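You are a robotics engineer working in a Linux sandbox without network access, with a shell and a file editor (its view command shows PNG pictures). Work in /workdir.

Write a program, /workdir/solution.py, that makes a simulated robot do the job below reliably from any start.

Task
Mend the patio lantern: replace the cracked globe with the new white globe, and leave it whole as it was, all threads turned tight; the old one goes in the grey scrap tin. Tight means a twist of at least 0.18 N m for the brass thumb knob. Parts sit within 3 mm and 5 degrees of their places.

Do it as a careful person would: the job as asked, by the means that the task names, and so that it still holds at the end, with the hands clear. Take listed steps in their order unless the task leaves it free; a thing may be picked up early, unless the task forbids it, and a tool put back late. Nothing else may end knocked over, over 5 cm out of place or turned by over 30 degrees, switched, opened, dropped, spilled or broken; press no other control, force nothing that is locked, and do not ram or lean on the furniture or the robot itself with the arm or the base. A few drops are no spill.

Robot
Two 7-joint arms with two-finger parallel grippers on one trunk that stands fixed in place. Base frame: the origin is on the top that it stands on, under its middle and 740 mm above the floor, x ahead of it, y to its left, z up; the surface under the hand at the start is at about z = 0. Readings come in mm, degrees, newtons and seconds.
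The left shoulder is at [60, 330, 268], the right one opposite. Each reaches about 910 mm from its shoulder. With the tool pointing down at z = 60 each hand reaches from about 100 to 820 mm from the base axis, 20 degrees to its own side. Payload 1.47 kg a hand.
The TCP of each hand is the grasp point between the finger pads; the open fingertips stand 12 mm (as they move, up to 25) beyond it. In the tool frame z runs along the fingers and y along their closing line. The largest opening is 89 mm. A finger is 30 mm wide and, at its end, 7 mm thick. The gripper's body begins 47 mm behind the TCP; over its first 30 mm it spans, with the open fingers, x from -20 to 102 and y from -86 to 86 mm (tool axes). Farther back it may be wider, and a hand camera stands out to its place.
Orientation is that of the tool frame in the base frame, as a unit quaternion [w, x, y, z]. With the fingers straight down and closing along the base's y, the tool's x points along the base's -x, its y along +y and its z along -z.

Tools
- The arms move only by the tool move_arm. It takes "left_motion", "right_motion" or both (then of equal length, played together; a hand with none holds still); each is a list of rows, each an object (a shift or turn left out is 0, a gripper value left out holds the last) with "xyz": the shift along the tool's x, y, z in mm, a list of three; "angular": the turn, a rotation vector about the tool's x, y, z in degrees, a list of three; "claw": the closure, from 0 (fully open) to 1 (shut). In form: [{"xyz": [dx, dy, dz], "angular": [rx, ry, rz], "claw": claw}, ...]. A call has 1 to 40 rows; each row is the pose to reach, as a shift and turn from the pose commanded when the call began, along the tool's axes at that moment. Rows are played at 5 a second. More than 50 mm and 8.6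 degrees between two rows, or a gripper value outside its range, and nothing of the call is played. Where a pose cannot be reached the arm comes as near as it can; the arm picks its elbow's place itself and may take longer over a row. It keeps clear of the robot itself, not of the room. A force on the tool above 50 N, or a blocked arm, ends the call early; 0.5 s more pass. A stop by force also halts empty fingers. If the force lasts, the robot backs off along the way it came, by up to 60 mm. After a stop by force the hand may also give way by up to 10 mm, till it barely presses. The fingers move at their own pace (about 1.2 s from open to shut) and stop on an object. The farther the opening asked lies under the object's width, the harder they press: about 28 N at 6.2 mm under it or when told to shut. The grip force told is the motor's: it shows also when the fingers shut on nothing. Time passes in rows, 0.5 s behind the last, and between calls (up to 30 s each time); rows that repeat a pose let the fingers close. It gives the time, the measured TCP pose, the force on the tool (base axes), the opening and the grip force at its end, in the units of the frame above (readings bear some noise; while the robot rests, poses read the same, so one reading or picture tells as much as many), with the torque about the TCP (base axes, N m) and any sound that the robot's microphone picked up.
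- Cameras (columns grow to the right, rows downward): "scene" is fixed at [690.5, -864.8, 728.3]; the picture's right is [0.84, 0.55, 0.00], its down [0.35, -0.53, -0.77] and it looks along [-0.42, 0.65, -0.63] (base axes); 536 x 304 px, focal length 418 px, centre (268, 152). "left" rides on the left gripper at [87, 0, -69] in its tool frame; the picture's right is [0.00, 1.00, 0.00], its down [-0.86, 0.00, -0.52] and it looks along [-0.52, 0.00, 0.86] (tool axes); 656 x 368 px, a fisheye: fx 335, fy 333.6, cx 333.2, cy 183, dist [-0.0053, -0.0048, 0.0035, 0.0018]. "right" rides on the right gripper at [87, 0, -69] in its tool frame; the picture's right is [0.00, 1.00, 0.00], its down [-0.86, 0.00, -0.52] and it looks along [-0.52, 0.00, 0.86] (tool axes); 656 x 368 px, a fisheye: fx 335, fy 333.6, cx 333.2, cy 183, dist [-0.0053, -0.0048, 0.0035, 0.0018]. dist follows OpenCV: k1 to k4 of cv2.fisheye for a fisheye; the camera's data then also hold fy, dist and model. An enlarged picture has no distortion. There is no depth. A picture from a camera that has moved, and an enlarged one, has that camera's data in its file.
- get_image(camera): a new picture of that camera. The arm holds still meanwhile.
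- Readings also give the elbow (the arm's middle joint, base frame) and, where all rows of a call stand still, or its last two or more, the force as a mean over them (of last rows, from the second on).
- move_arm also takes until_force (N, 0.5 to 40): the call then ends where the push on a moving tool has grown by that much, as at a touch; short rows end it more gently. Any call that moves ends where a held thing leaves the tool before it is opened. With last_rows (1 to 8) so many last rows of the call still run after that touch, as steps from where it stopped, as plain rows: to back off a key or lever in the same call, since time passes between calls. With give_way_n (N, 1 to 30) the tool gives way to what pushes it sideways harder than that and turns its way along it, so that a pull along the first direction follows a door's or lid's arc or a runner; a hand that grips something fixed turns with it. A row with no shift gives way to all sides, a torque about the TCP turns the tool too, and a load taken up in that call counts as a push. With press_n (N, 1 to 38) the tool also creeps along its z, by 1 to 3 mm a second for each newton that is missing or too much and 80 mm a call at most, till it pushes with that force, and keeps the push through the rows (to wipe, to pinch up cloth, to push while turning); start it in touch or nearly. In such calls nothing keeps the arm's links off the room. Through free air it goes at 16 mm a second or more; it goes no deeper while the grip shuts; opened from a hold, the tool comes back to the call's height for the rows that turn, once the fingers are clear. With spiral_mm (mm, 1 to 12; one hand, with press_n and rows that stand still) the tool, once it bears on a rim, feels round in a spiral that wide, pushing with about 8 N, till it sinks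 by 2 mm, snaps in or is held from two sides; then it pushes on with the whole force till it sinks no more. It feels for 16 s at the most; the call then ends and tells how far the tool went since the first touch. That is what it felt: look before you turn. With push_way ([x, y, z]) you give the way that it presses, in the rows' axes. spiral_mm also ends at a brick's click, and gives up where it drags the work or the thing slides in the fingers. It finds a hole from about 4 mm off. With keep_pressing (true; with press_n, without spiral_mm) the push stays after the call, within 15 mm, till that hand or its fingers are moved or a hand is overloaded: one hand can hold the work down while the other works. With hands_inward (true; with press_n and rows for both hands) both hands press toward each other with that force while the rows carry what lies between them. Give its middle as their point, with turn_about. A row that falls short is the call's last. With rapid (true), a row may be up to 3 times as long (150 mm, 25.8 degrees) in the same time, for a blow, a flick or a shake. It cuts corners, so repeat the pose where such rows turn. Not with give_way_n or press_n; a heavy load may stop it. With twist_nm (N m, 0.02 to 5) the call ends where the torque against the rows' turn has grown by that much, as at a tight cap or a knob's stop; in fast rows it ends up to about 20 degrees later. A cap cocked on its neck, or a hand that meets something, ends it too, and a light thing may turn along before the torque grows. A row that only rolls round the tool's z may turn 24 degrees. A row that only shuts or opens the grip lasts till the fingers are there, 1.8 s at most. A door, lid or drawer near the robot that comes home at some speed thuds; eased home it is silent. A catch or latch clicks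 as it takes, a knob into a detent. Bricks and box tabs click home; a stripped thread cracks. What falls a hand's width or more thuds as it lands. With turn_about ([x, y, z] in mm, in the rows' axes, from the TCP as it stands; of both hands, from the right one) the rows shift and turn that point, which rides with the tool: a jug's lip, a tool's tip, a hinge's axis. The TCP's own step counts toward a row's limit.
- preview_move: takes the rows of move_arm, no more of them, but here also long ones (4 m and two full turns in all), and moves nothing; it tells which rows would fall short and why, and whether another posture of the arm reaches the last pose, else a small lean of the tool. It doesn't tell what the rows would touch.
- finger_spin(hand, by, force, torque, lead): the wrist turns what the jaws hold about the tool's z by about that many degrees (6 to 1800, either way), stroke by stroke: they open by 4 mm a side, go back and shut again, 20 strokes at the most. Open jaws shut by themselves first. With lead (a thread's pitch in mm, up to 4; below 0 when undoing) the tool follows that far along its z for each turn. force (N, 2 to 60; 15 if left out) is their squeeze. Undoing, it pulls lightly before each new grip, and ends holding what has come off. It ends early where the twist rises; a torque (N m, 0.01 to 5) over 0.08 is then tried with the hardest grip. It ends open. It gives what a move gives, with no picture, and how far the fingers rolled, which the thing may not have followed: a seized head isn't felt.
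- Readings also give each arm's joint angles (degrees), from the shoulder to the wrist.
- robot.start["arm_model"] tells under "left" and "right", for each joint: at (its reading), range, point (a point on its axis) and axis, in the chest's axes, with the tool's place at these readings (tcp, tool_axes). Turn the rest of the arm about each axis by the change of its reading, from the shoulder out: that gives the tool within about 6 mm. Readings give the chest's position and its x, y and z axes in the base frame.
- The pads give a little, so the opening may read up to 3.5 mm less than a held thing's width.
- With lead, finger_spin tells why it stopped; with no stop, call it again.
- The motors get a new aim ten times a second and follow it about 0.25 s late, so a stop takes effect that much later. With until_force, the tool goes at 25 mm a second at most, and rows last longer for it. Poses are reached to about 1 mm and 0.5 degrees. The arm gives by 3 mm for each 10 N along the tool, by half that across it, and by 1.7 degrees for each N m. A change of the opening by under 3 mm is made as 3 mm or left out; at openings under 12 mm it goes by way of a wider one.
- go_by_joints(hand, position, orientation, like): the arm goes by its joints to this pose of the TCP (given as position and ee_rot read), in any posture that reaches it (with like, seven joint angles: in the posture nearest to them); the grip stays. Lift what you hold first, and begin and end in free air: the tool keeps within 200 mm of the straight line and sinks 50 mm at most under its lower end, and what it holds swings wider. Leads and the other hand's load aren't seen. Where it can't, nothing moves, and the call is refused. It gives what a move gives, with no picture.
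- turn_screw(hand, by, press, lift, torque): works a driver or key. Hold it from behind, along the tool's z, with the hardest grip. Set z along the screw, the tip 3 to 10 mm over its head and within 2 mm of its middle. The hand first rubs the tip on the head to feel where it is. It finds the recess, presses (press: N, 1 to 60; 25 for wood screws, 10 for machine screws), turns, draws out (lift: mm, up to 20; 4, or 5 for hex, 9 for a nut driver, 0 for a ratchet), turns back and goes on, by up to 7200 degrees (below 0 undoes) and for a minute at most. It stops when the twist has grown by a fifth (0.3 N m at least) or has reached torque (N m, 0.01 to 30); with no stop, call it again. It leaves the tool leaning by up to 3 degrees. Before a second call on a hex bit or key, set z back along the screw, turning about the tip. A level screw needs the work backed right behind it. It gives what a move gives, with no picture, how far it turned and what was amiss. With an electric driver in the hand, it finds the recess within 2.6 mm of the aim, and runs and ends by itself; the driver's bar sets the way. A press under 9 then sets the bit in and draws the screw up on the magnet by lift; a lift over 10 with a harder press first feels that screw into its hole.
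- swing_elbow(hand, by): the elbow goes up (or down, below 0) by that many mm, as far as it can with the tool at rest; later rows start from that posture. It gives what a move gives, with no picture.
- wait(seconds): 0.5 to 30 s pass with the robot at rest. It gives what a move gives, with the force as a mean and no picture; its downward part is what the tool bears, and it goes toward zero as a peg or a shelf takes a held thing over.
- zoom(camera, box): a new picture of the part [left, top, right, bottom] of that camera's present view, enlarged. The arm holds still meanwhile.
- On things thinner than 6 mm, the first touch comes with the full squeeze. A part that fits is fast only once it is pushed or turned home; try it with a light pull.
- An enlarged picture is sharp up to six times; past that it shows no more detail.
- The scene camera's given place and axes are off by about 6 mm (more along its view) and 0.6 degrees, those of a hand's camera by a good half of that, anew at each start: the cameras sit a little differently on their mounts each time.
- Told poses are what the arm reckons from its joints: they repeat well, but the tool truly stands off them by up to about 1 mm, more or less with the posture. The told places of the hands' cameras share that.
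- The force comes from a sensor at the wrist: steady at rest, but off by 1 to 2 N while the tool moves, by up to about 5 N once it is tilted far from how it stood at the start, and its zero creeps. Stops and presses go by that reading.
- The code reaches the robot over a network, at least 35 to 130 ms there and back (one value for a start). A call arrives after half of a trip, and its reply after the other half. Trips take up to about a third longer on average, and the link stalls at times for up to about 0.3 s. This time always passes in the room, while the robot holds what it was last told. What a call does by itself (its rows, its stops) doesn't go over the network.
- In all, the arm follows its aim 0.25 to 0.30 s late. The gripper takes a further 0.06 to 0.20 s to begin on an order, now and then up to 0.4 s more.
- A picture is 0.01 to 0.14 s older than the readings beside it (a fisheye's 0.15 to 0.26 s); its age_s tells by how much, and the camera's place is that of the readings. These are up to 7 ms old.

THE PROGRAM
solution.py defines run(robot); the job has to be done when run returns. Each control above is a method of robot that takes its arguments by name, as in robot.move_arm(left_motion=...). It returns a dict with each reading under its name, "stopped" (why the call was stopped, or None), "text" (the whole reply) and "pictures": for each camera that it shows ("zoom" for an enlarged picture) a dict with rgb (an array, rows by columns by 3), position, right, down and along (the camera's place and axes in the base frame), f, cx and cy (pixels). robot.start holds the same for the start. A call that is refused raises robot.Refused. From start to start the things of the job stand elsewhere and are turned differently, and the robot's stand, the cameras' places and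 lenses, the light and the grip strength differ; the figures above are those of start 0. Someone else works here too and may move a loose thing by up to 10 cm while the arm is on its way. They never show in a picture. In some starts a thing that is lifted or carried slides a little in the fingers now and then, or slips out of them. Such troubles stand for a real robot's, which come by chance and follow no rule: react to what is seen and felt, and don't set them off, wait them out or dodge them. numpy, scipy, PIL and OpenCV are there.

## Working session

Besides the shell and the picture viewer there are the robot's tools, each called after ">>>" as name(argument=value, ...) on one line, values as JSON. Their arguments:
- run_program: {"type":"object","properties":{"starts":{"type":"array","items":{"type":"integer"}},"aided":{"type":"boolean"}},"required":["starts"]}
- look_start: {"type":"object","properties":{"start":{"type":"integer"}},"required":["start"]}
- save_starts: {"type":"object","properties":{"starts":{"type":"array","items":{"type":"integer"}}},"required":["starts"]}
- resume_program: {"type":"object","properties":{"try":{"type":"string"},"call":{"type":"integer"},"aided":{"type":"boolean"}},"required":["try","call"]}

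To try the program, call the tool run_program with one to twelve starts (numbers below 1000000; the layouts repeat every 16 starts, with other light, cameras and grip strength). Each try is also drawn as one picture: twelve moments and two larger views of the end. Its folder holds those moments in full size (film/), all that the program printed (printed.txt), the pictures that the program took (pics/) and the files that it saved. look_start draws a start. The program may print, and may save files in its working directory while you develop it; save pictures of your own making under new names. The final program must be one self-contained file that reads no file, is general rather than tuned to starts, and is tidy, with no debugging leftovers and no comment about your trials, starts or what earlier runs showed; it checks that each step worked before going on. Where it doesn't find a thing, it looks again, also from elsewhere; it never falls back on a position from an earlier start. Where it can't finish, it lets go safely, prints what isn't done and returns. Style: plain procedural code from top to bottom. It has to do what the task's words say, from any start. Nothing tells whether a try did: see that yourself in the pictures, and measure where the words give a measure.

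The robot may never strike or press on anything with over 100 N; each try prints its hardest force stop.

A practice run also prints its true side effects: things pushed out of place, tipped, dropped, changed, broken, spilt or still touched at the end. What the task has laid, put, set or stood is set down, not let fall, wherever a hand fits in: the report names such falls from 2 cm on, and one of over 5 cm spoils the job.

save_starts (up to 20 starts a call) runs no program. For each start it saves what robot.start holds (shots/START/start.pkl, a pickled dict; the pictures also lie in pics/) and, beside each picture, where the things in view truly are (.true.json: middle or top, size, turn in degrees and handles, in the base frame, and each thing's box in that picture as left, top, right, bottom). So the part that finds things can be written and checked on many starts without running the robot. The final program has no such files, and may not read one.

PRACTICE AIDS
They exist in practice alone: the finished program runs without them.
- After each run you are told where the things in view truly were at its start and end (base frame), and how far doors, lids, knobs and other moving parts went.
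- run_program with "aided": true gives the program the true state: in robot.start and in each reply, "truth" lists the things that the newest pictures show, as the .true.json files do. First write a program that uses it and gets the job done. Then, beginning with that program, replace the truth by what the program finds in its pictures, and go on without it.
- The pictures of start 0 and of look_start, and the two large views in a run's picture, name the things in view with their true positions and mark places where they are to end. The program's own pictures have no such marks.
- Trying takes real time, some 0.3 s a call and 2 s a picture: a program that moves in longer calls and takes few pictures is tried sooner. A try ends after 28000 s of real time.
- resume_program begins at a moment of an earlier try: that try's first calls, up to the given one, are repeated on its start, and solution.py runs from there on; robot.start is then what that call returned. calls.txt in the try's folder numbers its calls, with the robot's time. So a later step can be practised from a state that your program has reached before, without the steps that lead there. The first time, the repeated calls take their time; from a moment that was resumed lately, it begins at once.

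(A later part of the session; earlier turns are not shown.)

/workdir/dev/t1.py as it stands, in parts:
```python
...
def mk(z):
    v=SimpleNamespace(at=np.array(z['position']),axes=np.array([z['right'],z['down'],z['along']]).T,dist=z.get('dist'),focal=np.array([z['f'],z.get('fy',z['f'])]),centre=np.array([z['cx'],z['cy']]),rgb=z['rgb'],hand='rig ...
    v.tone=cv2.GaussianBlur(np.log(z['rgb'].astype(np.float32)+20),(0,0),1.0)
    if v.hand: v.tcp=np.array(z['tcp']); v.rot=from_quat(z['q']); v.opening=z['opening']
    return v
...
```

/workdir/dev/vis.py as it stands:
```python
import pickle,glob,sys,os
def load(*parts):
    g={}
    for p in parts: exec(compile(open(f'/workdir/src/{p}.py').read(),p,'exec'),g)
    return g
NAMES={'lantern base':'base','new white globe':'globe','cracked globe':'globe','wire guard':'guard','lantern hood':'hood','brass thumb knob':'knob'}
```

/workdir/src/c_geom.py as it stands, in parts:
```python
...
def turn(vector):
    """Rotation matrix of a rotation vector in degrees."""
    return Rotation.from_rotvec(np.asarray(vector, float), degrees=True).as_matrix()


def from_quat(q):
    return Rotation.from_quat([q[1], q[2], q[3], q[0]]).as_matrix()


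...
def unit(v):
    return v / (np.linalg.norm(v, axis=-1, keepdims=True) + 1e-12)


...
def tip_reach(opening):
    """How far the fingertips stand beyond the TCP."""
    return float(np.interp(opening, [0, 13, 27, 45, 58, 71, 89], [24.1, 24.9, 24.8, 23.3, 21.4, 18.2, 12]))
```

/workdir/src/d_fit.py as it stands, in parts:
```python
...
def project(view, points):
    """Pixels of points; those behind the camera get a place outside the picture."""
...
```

```bash
cd /workdir; cat > src/b_shapes.py <<'EOF'
# ---------------------------------------------------------------- the things

# Half sections (radius, height over the part's foot) of the turned parts, as closed outlines.
SECTIONS = {
    "base": [[(0, 0), (46, 0), (48, 2.5), (48, 28.4), (35.8, 43.8), (18.4, 44), (18.4, 47), (15, 51), (8, 51),
              (8, 120.2), (7.3, 121.2), (4, 121.2), (4, 146.7), (3, 148), (0, 148)]],
    "globe": [[(19.3, 0), (22, 0), (22, 70), (19.3, 70)]],
    "guard": [[(23.1, 0), (28, 0), (28, 4.2), (23.1, 4.2)],
              [(25, 58.6), (29, 58.6), (29, 75), (18.4, 75), (18.4, 72), (25, 72)]],
    "hood": [[(4.6, 0), (44, 0), (44, 1.5), (16, 7.9), (16, 19.8), (15, 21), (4.6, 21)]],
    "knob": [[(0, 0), (13.4, 0), (13.5, 12.1), (13.4, 15.7), (7, 18.2), (0, 19)]],
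}
SMOOTH = {"knob": [(7, 18.2)]}    # corners of a section that show no edge
CLEAR_EDGE = 0.1                  # change of log brightness per pixel at a clear edge
EOF
cat > src/f_kin.py <<'EOF'

# ---------------------------------------------------------------- the arms' kinematics
# All of these take many postures at once: joints has the shape (n, 7).


def forward(arm, joints):
    """Points on the joint axes, the axes, and the TCP with its rotation."""
    rot, shift = np.tile(np.eye(3), (len(joints), 1, 1)), np.zeros((len(joints), 3))
    points, axes = [], []
    for point, axis, angle in zip(arm.points, arm.axes, np.radians(joints - arm.at).T):
        points.append(rot @ point + shift)
        axes.append(rot @ axis)
        cross = np.cross(np.eye(3), axis)
        rot = rot @ (np.eye(3) + np.sin(angle)[:, None, None] * cross + (1 - np.cos(angle))[:, None, None] * (cross @ cross))
        shift = points[-1] - rot @ point
    return np.stack(points, 1), np.stack(axes, 1), rot @ arm.model_tcp + shift, rot @ arm.model_rot


def follow(arm, joints, tcp, rot, rounds=3):
    """Joints that reach the poses with the least motion, as the arm moves them, and the miss in mm."""
    lever = 250.0
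    for k in range(rounds + 1):
        points, axes, now, now_rot = forward(arm, joints)
        miss = np.hstack([tcp - now, lever * Rotation.from_matrix(rot @ now_rot.transpose(0, 2, 1)).as_rotvec()])
        if k == rounds:
            return joints, np.linalg.norm(miss, axis=1)
        columns = np.concatenate([np.cross(axes, now[:, None] - points), lever * axes], 2)
        damped = columns.transpose(0, 2, 1) @ columns + 100.0 * np.eye(6)
        step = np.degrees(columns @ np.linalg.solve(damped, miss[..., None]))[..., 0]
        step /= np.maximum(abs(step).max(1, keepdims=True) / 25.0, 1.0)
        joints = np.clip(joints + step, *arm.limits.T)


def make_arm(hand, start):
    model = start["arm_model"][hand]
    chest, tilt = np.array(start["chest position"]), np.array(start["chest axes"])
    return SimpleNamespace(
        hand=hand, side=1.0 if hand == "left" else -1.0, at=np.array(model["at"]), limits=np.array(model["range"]),
        points=np.array(model["point"]) @ tilt + chest, axes=unit(np.array(model["axis"]) @ tilt),
        model_tcp=np.array(model["tcp"]) @ tilt + chest,
        model_rot=Rotation.from_matrix((np.array(model["tool_axes"]) @ tilt).T).as_matrix(),
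        aim=np.array(start[hand + "_position"], float), aim_rot=from_quat(start[hand + "_ee_rot"]),
        mount=np.zeros(6), calibrated=False, holds=None)
EOF
cat > dev/t4.py <<'EOF'
import sys; sys.path.insert(0,'dev')
from vis import *
globals().update(load('a_head','b_shapes','c_geom','f_kin')); np.set_printoptions(precision=1,suppress=True,linewidth=200)
s=pickle.load(open('shots/0/start.pkl','rb')); arm=make_arm('right',s)
L=pickle.load(open('runs/012_start0/calls.pkl','rb')); prev=s; n=0
for c in L:
    r=c['r']; q0=np.array(prev['right_joint angles']); q1=np.array(r['right_joint angles'])
    if abs(q1-q0).max()>25 and not 25<r['t']<75 and n<22:
        _,_,p0,R0=forward(arm,q0[None]); _,_,p1,R1=forward(arm,q1[None])
        rv=np.array(c['args']['right_motion'][-1].get('angular',[0,0,0])); q=q0[None]
        for f in np.linspace(0,1,16)[1:]: q,m=follow(arm,q,p0+f*(p1-p0),R0@turn(rv*f))
        print(r['t'],'fk err',p1[0]-r['right_position'],'q',q1,'d',q1-q0,'pred err',q[0]-q1); n+=1
    prev=r
la=make_arm('left',s); print(forward(la,np.array([[0,0,0,90,0,90,0.]]))[0][0], forward(arm,np.array([[0,0,0,90,0,90,0.]]))[1][0], forward(la,np.array([[0,0,0,90,0,90,0.]]))[1][0],forward(la,np.array([[0,0,0,90,0,90,0.]]))[2])
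EOF
python3 dev/t4.py
```

```text
3.0 fk err [-0.   0.3  0.2] q [-36.4 -20.6  13.3 125.    4.9  75.3  74.9] d [ 18.8  -1.2  -1.7  21.2  -0.1 -19.7 -64.5] pred err [-1.  -0.2  0.9  0.1  0.3 -0.1 -0.5]
7.8 fk err [ 0.1 -0.1  0.2] q [-23.8 -19.3   2.7 132.7   1.   66.2  -1.6] d [ 11.9  -1.6 -11.2  -4.   -4.    5.4 -76.4] pred err [-1.   0.5  0.8 -0.5  0.4  0.6 -0.7]
10.9 fk err [0.2 0.1 0.5] q [-14.6 -17.2  -5.7 136.6  -1.9  60.6 -79.1] d [  9.2   2.1  -8.4   3.9  -2.9  -5.6 -77.5] pred err [ 1.9 -0.4 -1.8  0.4 -0.7 -0.5  0.6]
13.6 fk err [-0.2  0.1 -0.2] q [-43.4 -18.7  21.  137.    7.6  60.5 127. ] d [-28.8  -1.5  26.7   0.4   9.5  -0.1 206.1] pred err [ 0.2  0.3 -0.2 -0.3 -0.2  0.3  0.1]
20.0 fk err [-0.2  0.  -0.5] q [-38.8 -14.1  17.4 141.3   4.9  51.9  93.4] d [  4.5   0.7  -4.4  -0.2  -2.   -0.5 -34.4] pred err [-0.3  0.2  0.1 -0.3  0.4  0.4 -0.5]
24.0 fk err [0.1 0.4 0.1] q [  -9.4  -14.1  -10.8  141.3   -3.    52.7 -128.7] d [  29.2    0.5  -28.2   -0.3   -8.     0.9 -222.2] pred err [-2.  -0.5  2.2  0.7 -0.3 -0.9  0.8]
75.4 fk err [-0.5  0.3  0. ] q [-37.1 -14.8  15.8 141.2   5.   53.1 126.8] d [-31.9   0.1  30.8   0.   10.    0.  254.3] pred err [ 0.8 -0.1 -0.7  0.1 -0.4 -0.2  0.5]
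79.8 fk err [0.3 0.4 0.5] q [  -4.4  -14.9  -15.8  141.    -5.2   53.4 -126.8] d [  32.6   -0.1  -31.5   -0.2  -10.2    0.2 -253.6] pred err [-1.9  0.2  1.8 -0.1  0.9  0.1 -0.7]
84.6 fk err [ 0.2  0.5 -0.1] q [-19.3 -15.8  -1.2 139.4  -0.5  56.3  -3.9] d [-14.9   0.7  14.3   0.1   4.8  -0.4 122.8] pred err [-1.1  0.   1.  -0.   0.3  0.1 -0.2]
91.3 fk err [0.2 0.2 0.1] q [-14.7  19.6   6.2 127.4  -3.8  33.2   2.9] d [  1.4  17.1  -1.6   9.1  -3.4 -26.    2.4] pred err [-0.5 -0.   0.5  0.1 -0.3 -0.1  0.3]
114.0 fk err [0.3 0.  0.2] q [-14.5   3.    5.9 118.3  -0.4  58.3   0.9] d [ -0.4 -17.7   0.6  -8.7   3.1  26.2  -2.2] pred err [-0.5  0.1  0.5 -0.1  0.   0.1 -0. ]
126.8 fk err [-0.1  0.4 -0.4] q [-10.8 -51.    5.2 161.4   4.3  69.5  -4.2] d [  9.1 -34.2   6.   22.4   4.8  12.   -4.8] pred err [ 0.8 -0.2 -0.5  0.2 -0.7 -0.2  0.9]
129.1 fk err [0.4 0.1 0.2] q [ -9.8 -24.6   7.3 176.7   6.3  27.7  -3.9] d [  1.   26.4   2.1  15.3   2.  -41.8   0.3] pred err [-0.3  0.1  0.3 -0.1  0.4  0.2 -0.4]
133.7 fk err [-0.1  0.2 -0.3] q [-10.2 -51.    4.6 161.3   3.8  69.6  -3.7] d [ -0.3 -29.1  -2.8 -15.5  -2.4  44.6   0.2] pred err [-0.3 -0.   0.4  0.   0.2  0.  -0.3]
136.4 fk err [ 0.2 -0.2  0.6] q [-19.9 -16.1  -0.9 138.3  -0.4  57.8   0.4] d [ -9.7  34.8  -5.6 -22.9  -4.2 -11.8   4.1] pred err [-0.2  0.1  0.2 -0.1  0.2  0.1 -0.4]
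151.7 fk err [-0.3 -0.4 -0.4] q [ -0.4 -11.5  20.  154.2   6.5  37.   -4.9] d [ -0.4  16.1   3.7  15.4  -1.6 -31.2   2.6] pred err [-0.5 -0.1  0.5  0.   0.3 -0.  -0.3]
174.9 fk err [ 0.2 -0.1 -0.2] q [ 20.8 -22.8  38.6 132.1  15.5  66.8 -13.2] d [ 40.4  -3.9  40.   -1.7  15.6   1.9 -13.4] pred err [ 0.9 -0.1 -0.6  0.3 -0.5 -0.5  0.5]
177.1 fk err [-0.2  0.5 -0.2] q [ 17.3  -3.9  47.4 146.    4.9  36.5  -3.4] d [ -3.5  18.9   8.8  13.9 -10.6 -30.3   9.8] pred err [-0.9  0.1  0.8 -0.1  0.2  0.2 -0.3]
185.7 fk err [-0.   0.2  0.1] q [ -5.5  -2.3  18.4 124.1   0.7  58.1  -0.7] d [-26.6  17.8 -22.1 -13.1 -14.4  -0.9  11.5] pred err [-1.4 -0.1  1.3  0.1  0.3 -0.1 -0.1]
196.3 fk err [ 0.2  0.1 -0. ] q [ -4.7  -4.5  17.3 119.5   1.4  64.8  -1.2] d [ -0.2 -14.   -0.2 -12.5   6.   25.7  -4.5] pred err [-0.6  0.1  0.6 -0.1  0.   0.1  0.1]
223.5 fk err [-0.2  0.3  0.3] q [ -1.2 -27.8  17.7 138.9   8.5  68.   -7.5] d [ -0.5 -16.4  -2.9 -15.3   2.2  31.3  -3.1] pred err [ 1.4  0.2 -1.2  0.  -0.6 -0.1  0.5]
239.6 fk err [-0.   0.3 -0.1] q [-10.4 -50.5   4.7 160.9   4.   69.7  -3.8] d [ 10.1 -33.8   5.1  21.9   4.3  12.2  -3.6] pred err [-0.2 -0.1  0.2  0.1  0.1 -0.  -0.2]
[[ 60.1 330.3 267.9]
 [ 60.1 330.3 267.9]
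 [ 60.1 330.3 561. ]
 [112.5 330.3 560.9]
 [455.1 330.2 638.5]
 [455.1 330.2 638.5]
 [531.1 330.2 541.4]] [[ 0.  0.  1.]
 [ 0.  1.  0.]
 [ 0. -0.  1.]
 [ 0.  1.  0.]
 [ 1. -0. -0.]
 [ 0.  1. -0.]
 [ 0. -0. -1.]] [[ 0.  0. -1.]
 [ 0.  1.  0.]
 [ 0.  0. -1.]
 [ 0.  1.  0.]
 [-1.  0. -0.]
 [ 0.  1. -0.]
 [-0. -0.  1.]] [[531.1 330.1 391.6]]
```

```bash
cd /workdir; cat >> src/f_kin.py <<'EOF'


def link_balls(arm, joints):
    """Centres (n, m, 3) and radii (m) of balls that cover upper arm, forearm and wrist."""
    points, axes, _, _ = forward(arm, joints)
    shoulder, upper, elbow, wrist, flange = (points[:, k] for k in (1, 2, 3, 5, 6))
    knee = wrist - unit(axes[:, 4]) * ((wrist - elbow) * axes[:, 4]).sum(1, keepdims=True)
    centres = [shoulder + f * (upper - shoulder) for f in (0.25, 0.5, 0.75, 1.0)] + [elbow]
    centres += [knee + f * (wrist - knee) for f in (0.2, 0.4, 0.6, 0.8, 1.0)] + [(wrist + flange) / 2, flange]
    return np.stack(centres, 1), np.array([85, 65, 65, 75, 90, 75, 55, 60, 70, 70, 65, 55.0])


def hand_balls(opening):
    """Balls (x, y, z, radius in the tool frame) that cover gripper and camera; fingers first."""
    y, tip = opening / 2, tip_reach(opening)
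    balls = [(x, s * (y + 4), tip - 8, 8) for x in (-8, 8) for s in (-1, 1)]
    balls += [(0, s * (y + 6), tip - 32, 16) for s in (-1, 1)] + [(0, s * (y + 20), tip - 62, 22) for s in (-1, 1)]
    balls += [(0, s * 28, -95, 42) for s in (-1, 1)] + [(0, 0, -135, 50), (87, 0, -72, 24), (68, 0, -105, 30)]
    return np.array(balls, float)
EOF
cat > dev/t5.py <<'EOF'
exec(open('dev/t1.py').read().split("\nif __name__")[0]); exec(open('src/f_kin.py').read())
ims=[]
for i in (4,13,0,15):
    s=pickle.load(open(f'shots/{i}/start.pkl','rb')); v=mk(s['pictures']['scene']); k=1.8
    im=cv2.resize(v.rgb[:,:,::-1],None,fx=k,fy=k,interpolation=cv2.INTER_CUBIC)
    def ball(c,r,col):
        u=project(v,np.array(c,float))
        if abs(u).max()<2000: cv2.circle(im,tuple(int(x) for x in u*k),int(r*v.focal[0]/((c-v.at)@v.axes[:,2])*k),col,1,cv2.LINE_AA)
    for h in ('left','right'):
        a=make_arm(h,s); q=np.array([s[h+'_joint angles']]); C,R=link_balls(a,q)
        for c,r in zip(C[0],R): ball(c,r,(0,0,255))
        for b in hand_balls(88): ball(a.aim+a.aim_rot@b[:3],b[3],(255,0,255))
        for z,r in ((20,68),(90,55),(160,55),(268,85)): ball(a.points[0]*[1,1,0]+[0,0,z],r,(255,0,0))
    for c,r in [((0,0,20),50),((-20,0,80),60)]+[((-60-0.1*z,0,z),20) for z in range(100,800,70)]: ball(np.array(c),r,(0,255,0))
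    ims.append(im)
cv2.imwrite('dev/m.png',np.vstack([np.hstack(ims[:2]),np.hstack(ims[2:])]))
EOF
python3 dev/t5.py
```

```text
(no output)
```

View /workdir/dev/m.png

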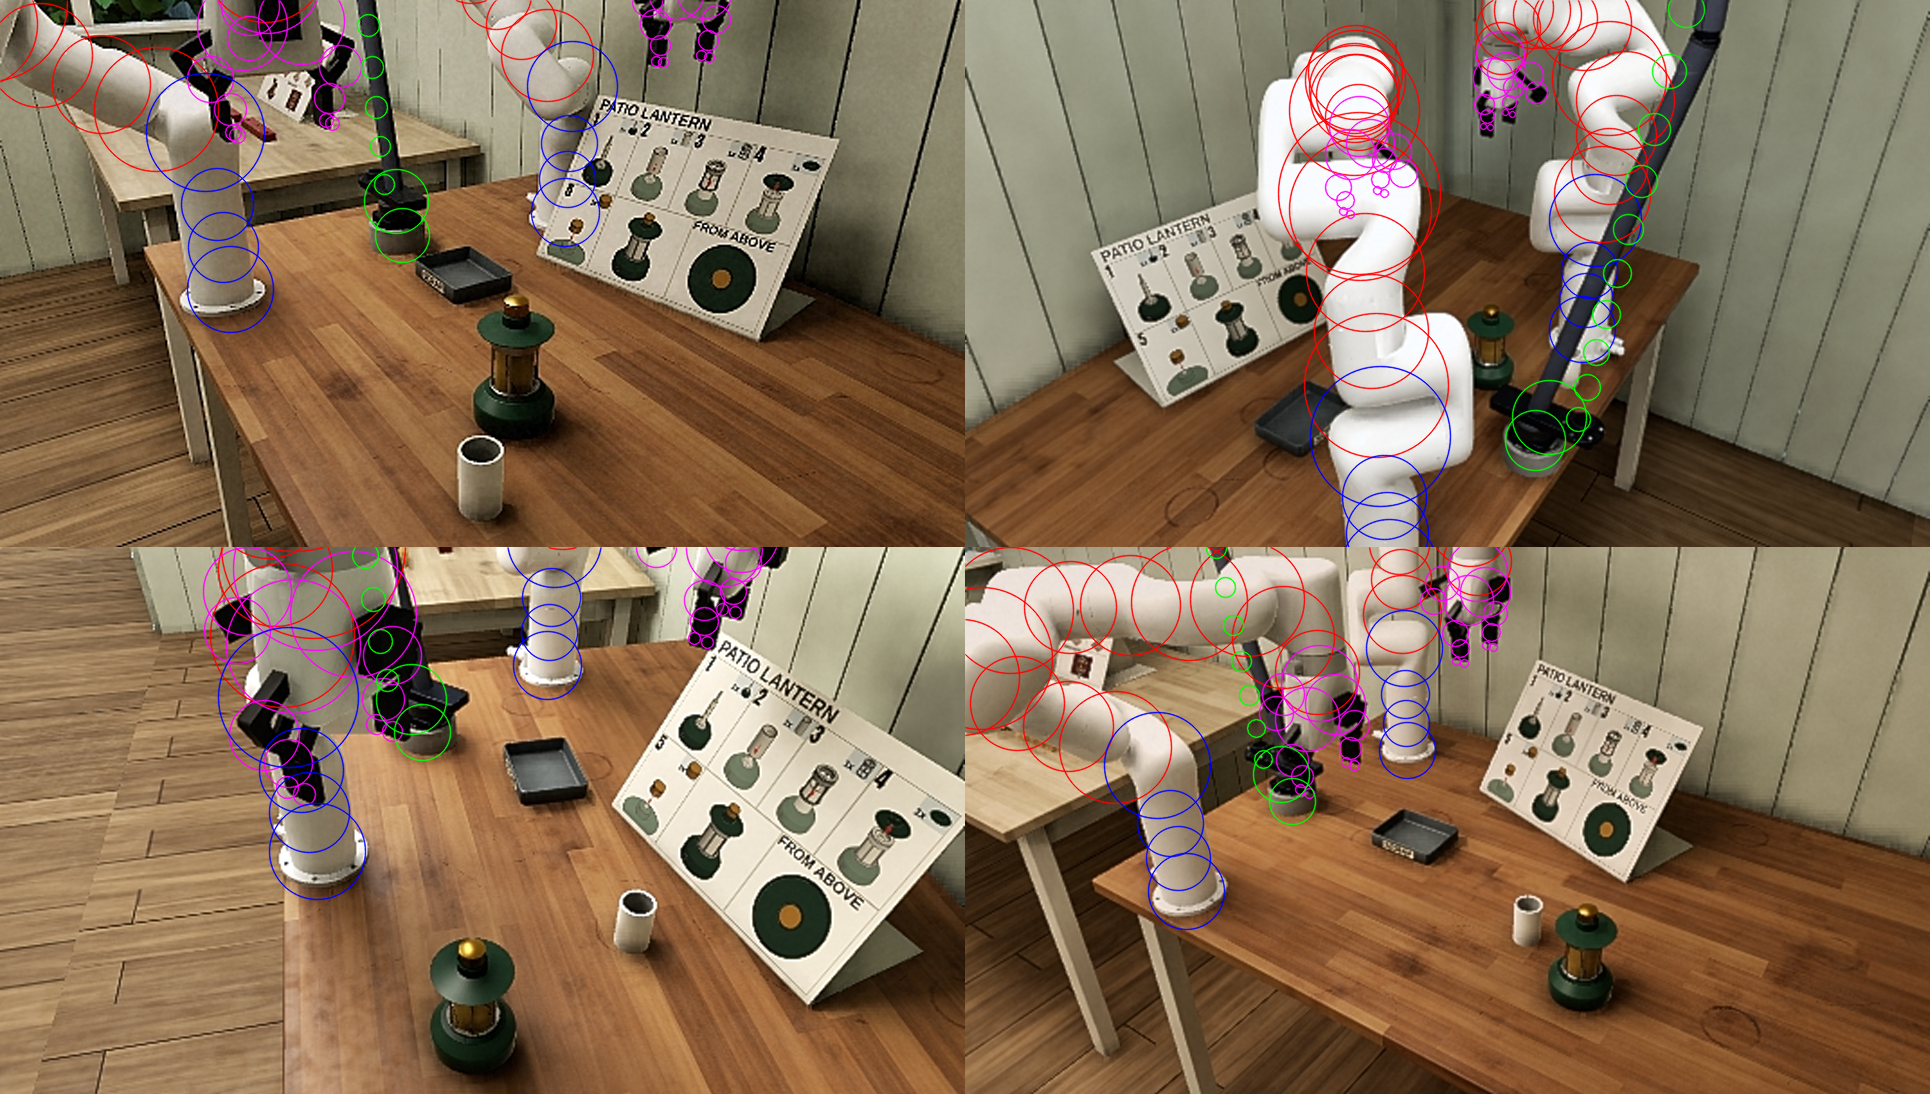

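```bash
cd /workdir && ls -la . src dev && cat src/a_head.py src/b_shapes.py src/c_geom.py
```

```text
.:
total 44
drwxr-xr-x  8 agent agent  4096 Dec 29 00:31 .
drwxr-xr-x 22 root  root   4096 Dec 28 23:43 ..
drwxr-xr-x  2 agent agent  4096 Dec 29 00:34 dev
drwxr-xr-x  2 agent agent  4096 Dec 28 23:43 pics
drwxr-xr-x 14 agent agent  4096 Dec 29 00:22 runs
drwxr-xr-x 28 agent agent  4096 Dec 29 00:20 shots
-rw-r--r--  1 agent agent 10752 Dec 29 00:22 solution.py
drwxr-xr-x  2 agent agent  4096 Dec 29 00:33 src
drwxr-xr-x  3 agent agent  4096 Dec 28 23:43 start0

dev:
total 19360
drwxr-xr-x 2 agent agent    4096 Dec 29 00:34 .
drwxr-xr-x 8 agent agent    4096 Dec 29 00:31 ..
-rw-r--r-- 1 agent agent 5903858 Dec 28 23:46 all_left.png
-rw-r--r-- 1 agent agent 5838597 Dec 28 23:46 all_right.png
-rw-r--r-- 1 agent agent 4664125 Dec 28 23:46 all_scene.png
-rw-r--r-- 1 agent agent     686 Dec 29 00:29 calls.py
-rw-r--r-- 1 agent agent    4406 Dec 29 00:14 lib0.py
-rw-r--r-- 1 agent agent 3359241 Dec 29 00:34 m.png
-rw-r--r-- 1 agent agent    1662 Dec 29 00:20 room.py
-rw-r--r-- 1 agent agent    1588 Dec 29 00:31 t1.py
-rw-r--r-- 1 agent agent    2125 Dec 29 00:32 t2.py
-rw-r--r-- 1 agent agent    3247 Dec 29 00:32 t3.py
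-rw-r--r-- 1 agent agent    1060 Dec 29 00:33 t4.py
-rw-r--r-- 1 agent agent    1053 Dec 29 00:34 t5.py
-rw-r--r-- 1 agent agent     297 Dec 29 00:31 vis.py

src:
total 36
drwxr-xr-x 2 agent agent 4096 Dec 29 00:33 .
drwxr-xr-x 8 agent agent 4096 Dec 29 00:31 ..
-rw-r--r-- 1 agent agent  375 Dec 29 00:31 a_head.py
-rw-r--r-- 1 agent agent  925 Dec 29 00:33 b_shapes.py
-rw-r--r-- 1 agent agent 1249 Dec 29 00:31 c_geom.py
-rw-r--r-- 1 agent agent 9206 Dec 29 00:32 d_fit.py
-rw-r--r-- 1 agent agent 3528 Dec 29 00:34 f_kin.py
"""Mend the patio lantern: unscrew the knob, lay hood and guard aside, put the cracked
globe in the scrap tin, stack the white globe, guard and hood again and tighten the knob.

Lengths are in mm, angles in degrees, forces in N, all in the robot's base frame.
"""
from types import SimpleNamespace

import cv2
import numpy as np
from scipy.spatial.transform import Rotation

# ---------------------------------------------------------------- the things

# Half sections (radius, height over the part's foot) of the turned parts, as closed outlines.
SECTIONS = {
    "base": [[(0, 0), (46, 0), (48, 2.5), (48, 28.4), (35.8, 43.8), (18.4, 44), (18.4, 47), (15, 51), (8, 51),
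              (8, 120.2), (7.3, 121.2), (4, 121.2), (4, 146.7), (3, 148), (0, 148)]],
    "globe": [[(19.3, 0), (22, 0), (22, 70), (19.3, 70)]],
    "guard": [[(23.1, 0), (28, 0), (28, 4.2), (23.1, 4.2)],
              [(25, 58.6), (29, 58.6), (29, 75), (18.4, 75), (18.4, 72), (25, 72)]],
    "hood": [[(4.6, 0), (44, 0), (44, 1.5), (16, 7.9), (16, 19.8), (15, 21), (4.6, 21)]],
    "knob": [[(0, 0), (13.4, 0), (13.5, 12.1), (13.4, 15.7), (7, 18.2), (0, 19)]],
}
SMOOTH = {"knob": [(7, 18.2)]}    # corners of a section that show no edge
CLEAR_EDGE = 0.1                  # change of log brightness per pixel at a clear edge

# ---------------------------------------------------------------- geometry


def turn(vector):
    """Rotation matrix of a rotation vector in degrees."""
    return Rotation.from_rotvec(np.asarray(vector, float), degrees=True).as_matrix()


def from_quat(q):
    return Rotation.from_quat([q[1], q[2], q[3], q[0]]).as_matrix()


def to_quat(rot):
    x, y, z, w = Rotation.from_matrix(rot).as_quat()
    return [float(w), float(x), float(y), float(z)]


def unit(v):
    return v / (np.linalg.norm(v, axis=-1, keepdims=True) + 1e-12)


def wrap(angle):
    return (angle + 180.0) % 360.0 - 180.0


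def heading(v):
    return np.degrees(np.arctan2(v[..., 1], v[..., 0]))


def level(angle):
    """Horizontal unit vector(s) with that heading."""
    a = np.radians(angle)
    return np.stack([np.cos(a), np.sin(a), 0.0 * a], -1)


def frame_of(axis):
    """A rotation matrix whose z column is the given axis."""
    x = unit(np.cross([0.0, 1.0, 0.0] if abs(axis[1]) < 0.8 else [1.0, 0.0, 0.0], axis))
    return np.column_stack([x, np.cross(axis, x), axis])


def tip_reach(opening):
    """How far the fingertips stand beyond the TCP."""
    return float(np.interp(opening, [0, 13, 27, 45, 58, 71, 89], [24.1, 24.9, 24.8, 23.3, 21.4, 18.2, 12]))
```

```bash
cd /workdir && cat src/d_fit.py src/f_kin.py
```

```text
# ---------------------------------------------------------------- fitting outlines to pictures
# A body is (shape, foot, axis): the name of its section, the middle of its foot and its axis.


def project(view, points):
    """Pixels of points; those behind the camera get a place outside the picture."""
    v = (points - view.at) @ view.axes
    if view.dist is None:
        scale = 1.0 / np.maximum(v[..., 2], 1e-3)
    else:
        r = np.hypot(v[..., 0], v[..., 1]) + 1e-9
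        t = np.arctan2(r, v[..., 2])
        scale = t * np.polyval([*view.dist[::-1], 1.0], t * t) / r
    pixels = v[..., :2] * scale[..., None] * view.focal + view.centre
    return np.where(v[..., 2:] > 1.0, pixels, -1e4)


def in_picture(view, pixels, margin=2):
    rows, cols = view.tone.shape[:2]
    return ((pixels >= margin) & (pixels < [cols - margin, rows - margin])).all(-1)


def sample(image, pixels):
    """Image values at an array of pixels of any shape."""
    flat = pixels.reshape(-1, 2).astype(np.float32)
    padded = np.resize(flat, (len(flat) // 1024 + 1, 1024, 2))
    values = cv2.remap(image, padded, None, cv2.INTER_LINEAR, borderMode=cv2.BORDER_REPLICATE)
    return values.reshape(-1, *image.shape[2:])[:len(flat)].reshape(pixels.shape[:-1] + image.shape[2:])


def solid_of(shape, cache={}):
    """The section as a raster with cells of a quarter millimetre."""
    if shape not in cache:
        raster = np.zeros((620, 210), np.uint8)
        for loop in SECTIONS[shape]:
            cv2.fillPoly(raster, [np.round(np.array(loop) * 4 + [0, 4]).astype(np.int32)], 1)
        cache[shape] = raster.astype(bool)
    return cache[shape]


def hidden(view, points, bodies):
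    """Which points are covered by one of the bodies or by the fingers of the camera's hand."""
    way = view.at - points
    rays = points[:, None] + unit(way)[:, None] * np.arange(1.0, 150.0, 1.0)[:, None]
    covered = np.zeros(len(points), bool)
    for shape, foot, axis in bodies:
        z = (rays - foot) @ axis
        r = np.sqrt(np.maximum(((rays - foot) ** 2).sum(-1) - z * z, 0.0))
        cells = np.clip(np.round(z * 4 + 4).astype(int), 0, 619), np.minimum(np.round(r * 4).astype(int), 209)
        covered |= solid_of(shape)[cells].any(1)
    if view.hand:
        rays = (view.at - unit(way)[:, None] * np.arange(40.0, 145.0, 2.0)[:, None] - view.tcp) @ view.rot
        back, out = tip_reach(view.opening) + 2 - rays[..., 2], abs(rays[..., 1]) - view.opening / 2
        inside = (back > 0) & (abs(rays[..., 0]) < 18) & (out > -1.5) & (out < 10 + 0.6 * back)
        covered |= (inside & (np.arange(40.0, 145.0, 2.0) < np.linalg.norm(way, axis=1)[:, None])).any(1)
    return covered


def outline(view, body, others=(), spacing=2.5):
    """Points and tangents, in the body's own frame, of the edges that the view should show."""
    shape, foot, axis = body
    frame = frame_of(axis)
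    eye = (view.at - foot) @ frame
    points, tangents, normals = [], [], []
    for loop in map(np.array, SECTIONS[shape]):
        sides = np.roll(loop, -1, 0) - loop
        outward = unit(sides[:, ::-1] * [1.0, -1.0])
        for k, (r, z) in enumerate(loop):
            nr, nz = unit(outward[k] + outward[k - 1])
            if r > 0 and (r, z) not in SMOOTH.get(shape, ()):
                out = level(np.linspace(0, 360, int(2 * np.pi * r / spacing) + 12, endpoint=False))
                points.append(out * r + [0, 0, z])
                tangents.append(np.cross([0, 0, 1.0], out))
                normals.append(out * nr + [0, 0, nz])
            nr, nz = outward[k]
            count = int(np.hypot(*sides[k]) / spacing)
            cosine = (nr * r + nz * z - nz * eye[2]) / (nr * np.hypot(*eye[:2]) + 1e-9)
            if nr > 0.5 and count and abs(cosine) < 1:
                rz = loop[k] + np.outer((np.arange(count) + 0.5) / count, sides[k])
                for sign in (-1, 1):
                    out = level(heading(eye) + sign * np.degrees(np.arccos(cosine)))
                    points.append(np.outer(rz[:, 0], out) + np.outer(rz[:, 1], [0, 0, 1]))
                    tangents.append(np.tile(unit(out * sides[k, 0] + [0, 0, sides[k, 1]]), (count, 1)))
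                    normals.append(np.tile(out * nr + [0, 0, nz], (count, 1)))
    points, tangents, normals = map(np.vstack, (points, tangents, normals))
    keep = ~hidden(view, foot + (points + 0.5 * normals) @ frame.T, [body, *others])
    return points[keep], tangents[keep]


def edge_normals(view, points, tangents):
    """Pixels of edge points and the edges' normals in the picture."""
    pixels = project(view, points)
    along = unit(project(view, points + 0.2 * tangents) - pixels)
    return pixels, along[..., ::-1] * [1.0, -1.0]


def nearest_edges(view, pixels, normals, reach):
    """Offset along each normal to the clearest edge within reach pixels, and its contrast."""
    steps = np.arange(-np.ceil(reach) - 1, np.ceil(reach) + 1.1, 0.5)
    line = pixels[:, None] + normals[:, None] * steps[:, None]
    along = normals[:, None, ::-1] * [1.5, -1.5]
    tones = sum(sample(view.tone, line + k * along) for k in (-1, 0, 1)) / 3
    contrast = np.linalg.norm(tones[:, 2:] - tones[:, :-2], axis=-1)
    before, peak, after = contrast[:, :-2], contrast[:, 1:-1], contrast[:, 2:]
    steps = steps[2:-2]
    merit = np.where((peak >= before) & (peak >= after), np.sqrt(peak) * np.exp(-(steps / reach) ** 2), 0.0)
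    pick = np.arange(len(pixels)), merit.argmax(1)
    shift = 0.25 * (after[pick] - before[pick]) / (2 * peak[pick] - before[pick] - after[pick] + 1e-9)
    found = (merit[pick] > 0) & in_picture(view, pixels, 4)
    return steps[pick[1]] + np.clip(shift, -0.25, 0.25), np.where(found, peak[pick], 0.0)


def pixel_scale(view, point):
    """Pixels per millimetre at a point."""
    return view.focal[0] / np.linalg.norm(point - view.at)


def remount(view, change):
    """Shift (first three) and turn (last three, radians) a hand camera in its tool frame."""
    view.at = view.at + view.rot @ change[:3]
    view.axes = Rotation.from_rotvec(view.rot @ change[3:]).as_matrix() @ view.axes


def fit_bodies(views, bodies, slack, others=(), mount_slack=None, reaches=(2.5, 1.6, 1.0, 0.6, 0.45, 0.45)):
    """Move the bodies till their outlines lie on the pictures' edges.

    slack is how far each may plausibly be off: (sideways mm, upward mm, lean degrees).
    With mount_slack (mm, degrees) the camera's place on the hand is fitted too.
    Returns the bodies, the share of each outline that has an edge, and the camera's change.
    """
    bodies = list(bodies)
    spread = [[s[0], s[0], s[1], np.radians(s[2]), np.radians(s[2])] for s in slack]
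    mm, degrees = mount_slack or (1e-6, 1e-6)
    prior = 1.0 / np.concatenate([*spread, [mm] * 3, [np.radians(degrees)] * 3]) ** 2
    total = np.zeros(len(prior))
    for round_, reach in enumerate(reaches):
        if round_ in (0, 2):
            edges = [[outline(v, b, [*others, *(o for o in bodies if o is not b)], 1.5) for b in bodies] for v in views]
        normal, pull = np.diag(prior), -prior * total
        hits, seen = np.zeros(len(bodies)), np.zeros(len(bodies))
        for view, view_edges in zip(views, edges):
            for k, ((_, foot, axis), (local, tangents)) in enumerate(zip(bodies, view_edges)):
                frame = frame_of(axis)
                points = foot + local @ frame.T
                pixels, normals = edge_normals(view, points, tangents @ frame.T)
                inside = in_picture(view, pixels, 4)
                if inside.sum() < 5:
                    continue
                points, pixels, normals = points[inside], pixels[inside], normals[inside]
                scale = pixel_scale(view, points.mean(0))
                window = max(reach * scale, 1.5)
                offset, contrast = nearest_edges(view, pixels, normals, window)
                slope = np.stack([((project(view, points + 0.1 * e) - pixels) * normals).sum(1) * 10 for e in np.eye(3)], 1)
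                jacobian = np.zeros((len(points), len(prior)))
                jacobian[:, 5 * k:5 * k + 3] = slope
                jacobian[:, 5 * k + 3:5 * k + 5] = np.cross(points - foot, slope) @ frame[:, :2]
                if mount_slack:
                    jacobian[:, -6:] = -np.hstack([slope @ view.rot, np.cross(points - view.at, slope) @ view.rot])
                weight = np.minimum(contrast / CLEAR_EDGE, 1.0) ** 2 / (1 + (2 * offset / window) ** 2) ** 2
                weight = weight / (0.5 * window) ** 2
                normal += jacobian.T @ (jacobian * weight[:, None])
                pull += jacobian.T @ (offset * weight)
                hits[k] += ((contrast > 0.4 * CLEAR_EDGE) & (abs(offset) < max(0.4 * scale, 1.0))).sum()
                seen[k] += len(points)
        step = np.linalg.solve(normal, pull)
        total += step
        for k, (shape, foot, axis) in enumerate(bodies):
            lean = frame_of(axis)[:, :2] @ step[5 * k + 3:5 * k + 5]
            bodies[k] = shape, foot + step[5 * k:5 * k + 3], unit(axis + np.cross(lean, axis))
        if mount_slack:
            for view in views:
                remount(view, step[-6:])
    return bodies, hits / np.maximum(seen, 30), total[-6:]

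# ---------------------------------------------------------------- the arms' kinematics
# All of these take many postures at once: joints has the shape (n, 7).


def forward(arm, joints):
    """Points on the joint axes, the axes, and the TCP with its rotation."""
    rot, shift = np.tile(np.eye(3), (len(joints), 1, 1)), np.zeros((len(joints), 3))
    points, axes = [], []
    for point, axis, angle in zip(arm.points, arm.axes, np.radians(joints - arm.at).T):
        points.append(rot @ point + shift)
        axes.append(rot @ axis)
        cross = np.cross(np.eye(3), axis)
        rot = rot @ (np.eye(3) + np.sin(angle)[:, None, None] * cross + (1 - np.cos(angle))[:, None, None] * (cross @ cross))
        shift = points[-1] - rot @ point
    return np.stack(points, 1), np.stack(axes, 1), rot @ arm.model_tcp + shift, rot @ arm.model_rot


def follow(arm, joints, tcp, rot, rounds=3):
    """Joints that reach the poses with the least motion, as the arm moves them, and the miss in mm."""
    lever = 250.0
    for k in range(rounds + 1):
        points, axes, now, now_rot = forward(arm, joints)
        miss = np.hstack([tcp - now, lever * Rotation.from_matrix(rot @ now_rot.transpose(0, 2, 1)).as_rotvec()])
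        if k == rounds:
            return joints, np.linalg.norm(miss, axis=1)
        columns = np.concatenate([np.cross(axes, now[:, None] - points), lever * axes], 2)
        damped = columns.transpose(0, 2, 1) @ columns + 100.0 * np.eye(6)
        step = np.degrees(columns @ np.linalg.solve(damped, miss[..., None]))[..., 0]
        step /= np.maximum(abs(step).max(1, keepdims=True) / 25.0, 1.0)
        joints = np.clip(joints + step, *arm.limits.T)


def make_arm(hand, start):
    model = start["arm_model"][hand]
    chest, tilt = np.array(start["chest position"]), np.array(start["chest axes"])
    return SimpleNamespace(
        hand=hand, side=1.0 if hand == "left" else -1.0, at=np.array(model["at"]), limits=np.array(model["range"]),
        points=np.array(model["point"]) @ tilt + chest, axes=unit(np.array(model["axis"]) @ tilt),
        model_tcp=np.array(model["tcp"]) @ tilt + chest,
        model_rot=Rotation.from_matrix((np.array(model["tool_axes"]) @ tilt).T).as_matrix(),
        aim=np.array(start[hand + "_position"], float), aim_rot=from_quat(start[hand + "_ee_rot"]),
        mount=np.zeros(6), calibrated=False, holds=None)


def link_balls(arm, joints):
    """Centres (n, m, 3) and radii (m) of balls that cover upper arm, forearm and wrist."""
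    points, axes, _, _ = forward(arm, joints)
    shoulder, upper, elbow, wrist, flange = (points[:, k] for k in (1, 2, 3, 5, 6))
    knee = wrist - unit(axes[:, 4]) * ((wrist - elbow) * axes[:, 4]).sum(1, keepdims=True)
    centres = [shoulder + f * (upper - shoulder) for f in (0.25, 0.5, 0.75, 1.0)] + [elbow]
    centres += [knee + f * (wrist - knee) for f in (0.2, 0.4, 0.6, 0.8, 1.0)] + [(wrist + flange) / 2, flange]
    return np.stack(centres, 1), np.array([85, 65, 65, 75, 90, 75, 55, 60, 70, 70, 65, 55.0])


def hand_balls(opening):
    """Balls (x, y, z, radius in the tool frame) that cover gripper and camera; fingers first."""
    y, tip = opening / 2, tip_reach(opening)
    balls = [(x, s * (y + 4), tip - 8, 8) for x in (-8, 8) for s in (-1, 1)]
    balls += [(0, s * (y + 6), tip - 32, 16) for s in (-1, 1)] + [(0, s * (y + 20), tip - 62, 22) for s in (-1, 1)]
    balls += [(0, s * 28, -95, 42) for s in (-1, 1)] + [(0, 0, -135, 50), (87, 0, -72, 24), (68, 0, -105, 30)]
    return np.array(balls, float)
```

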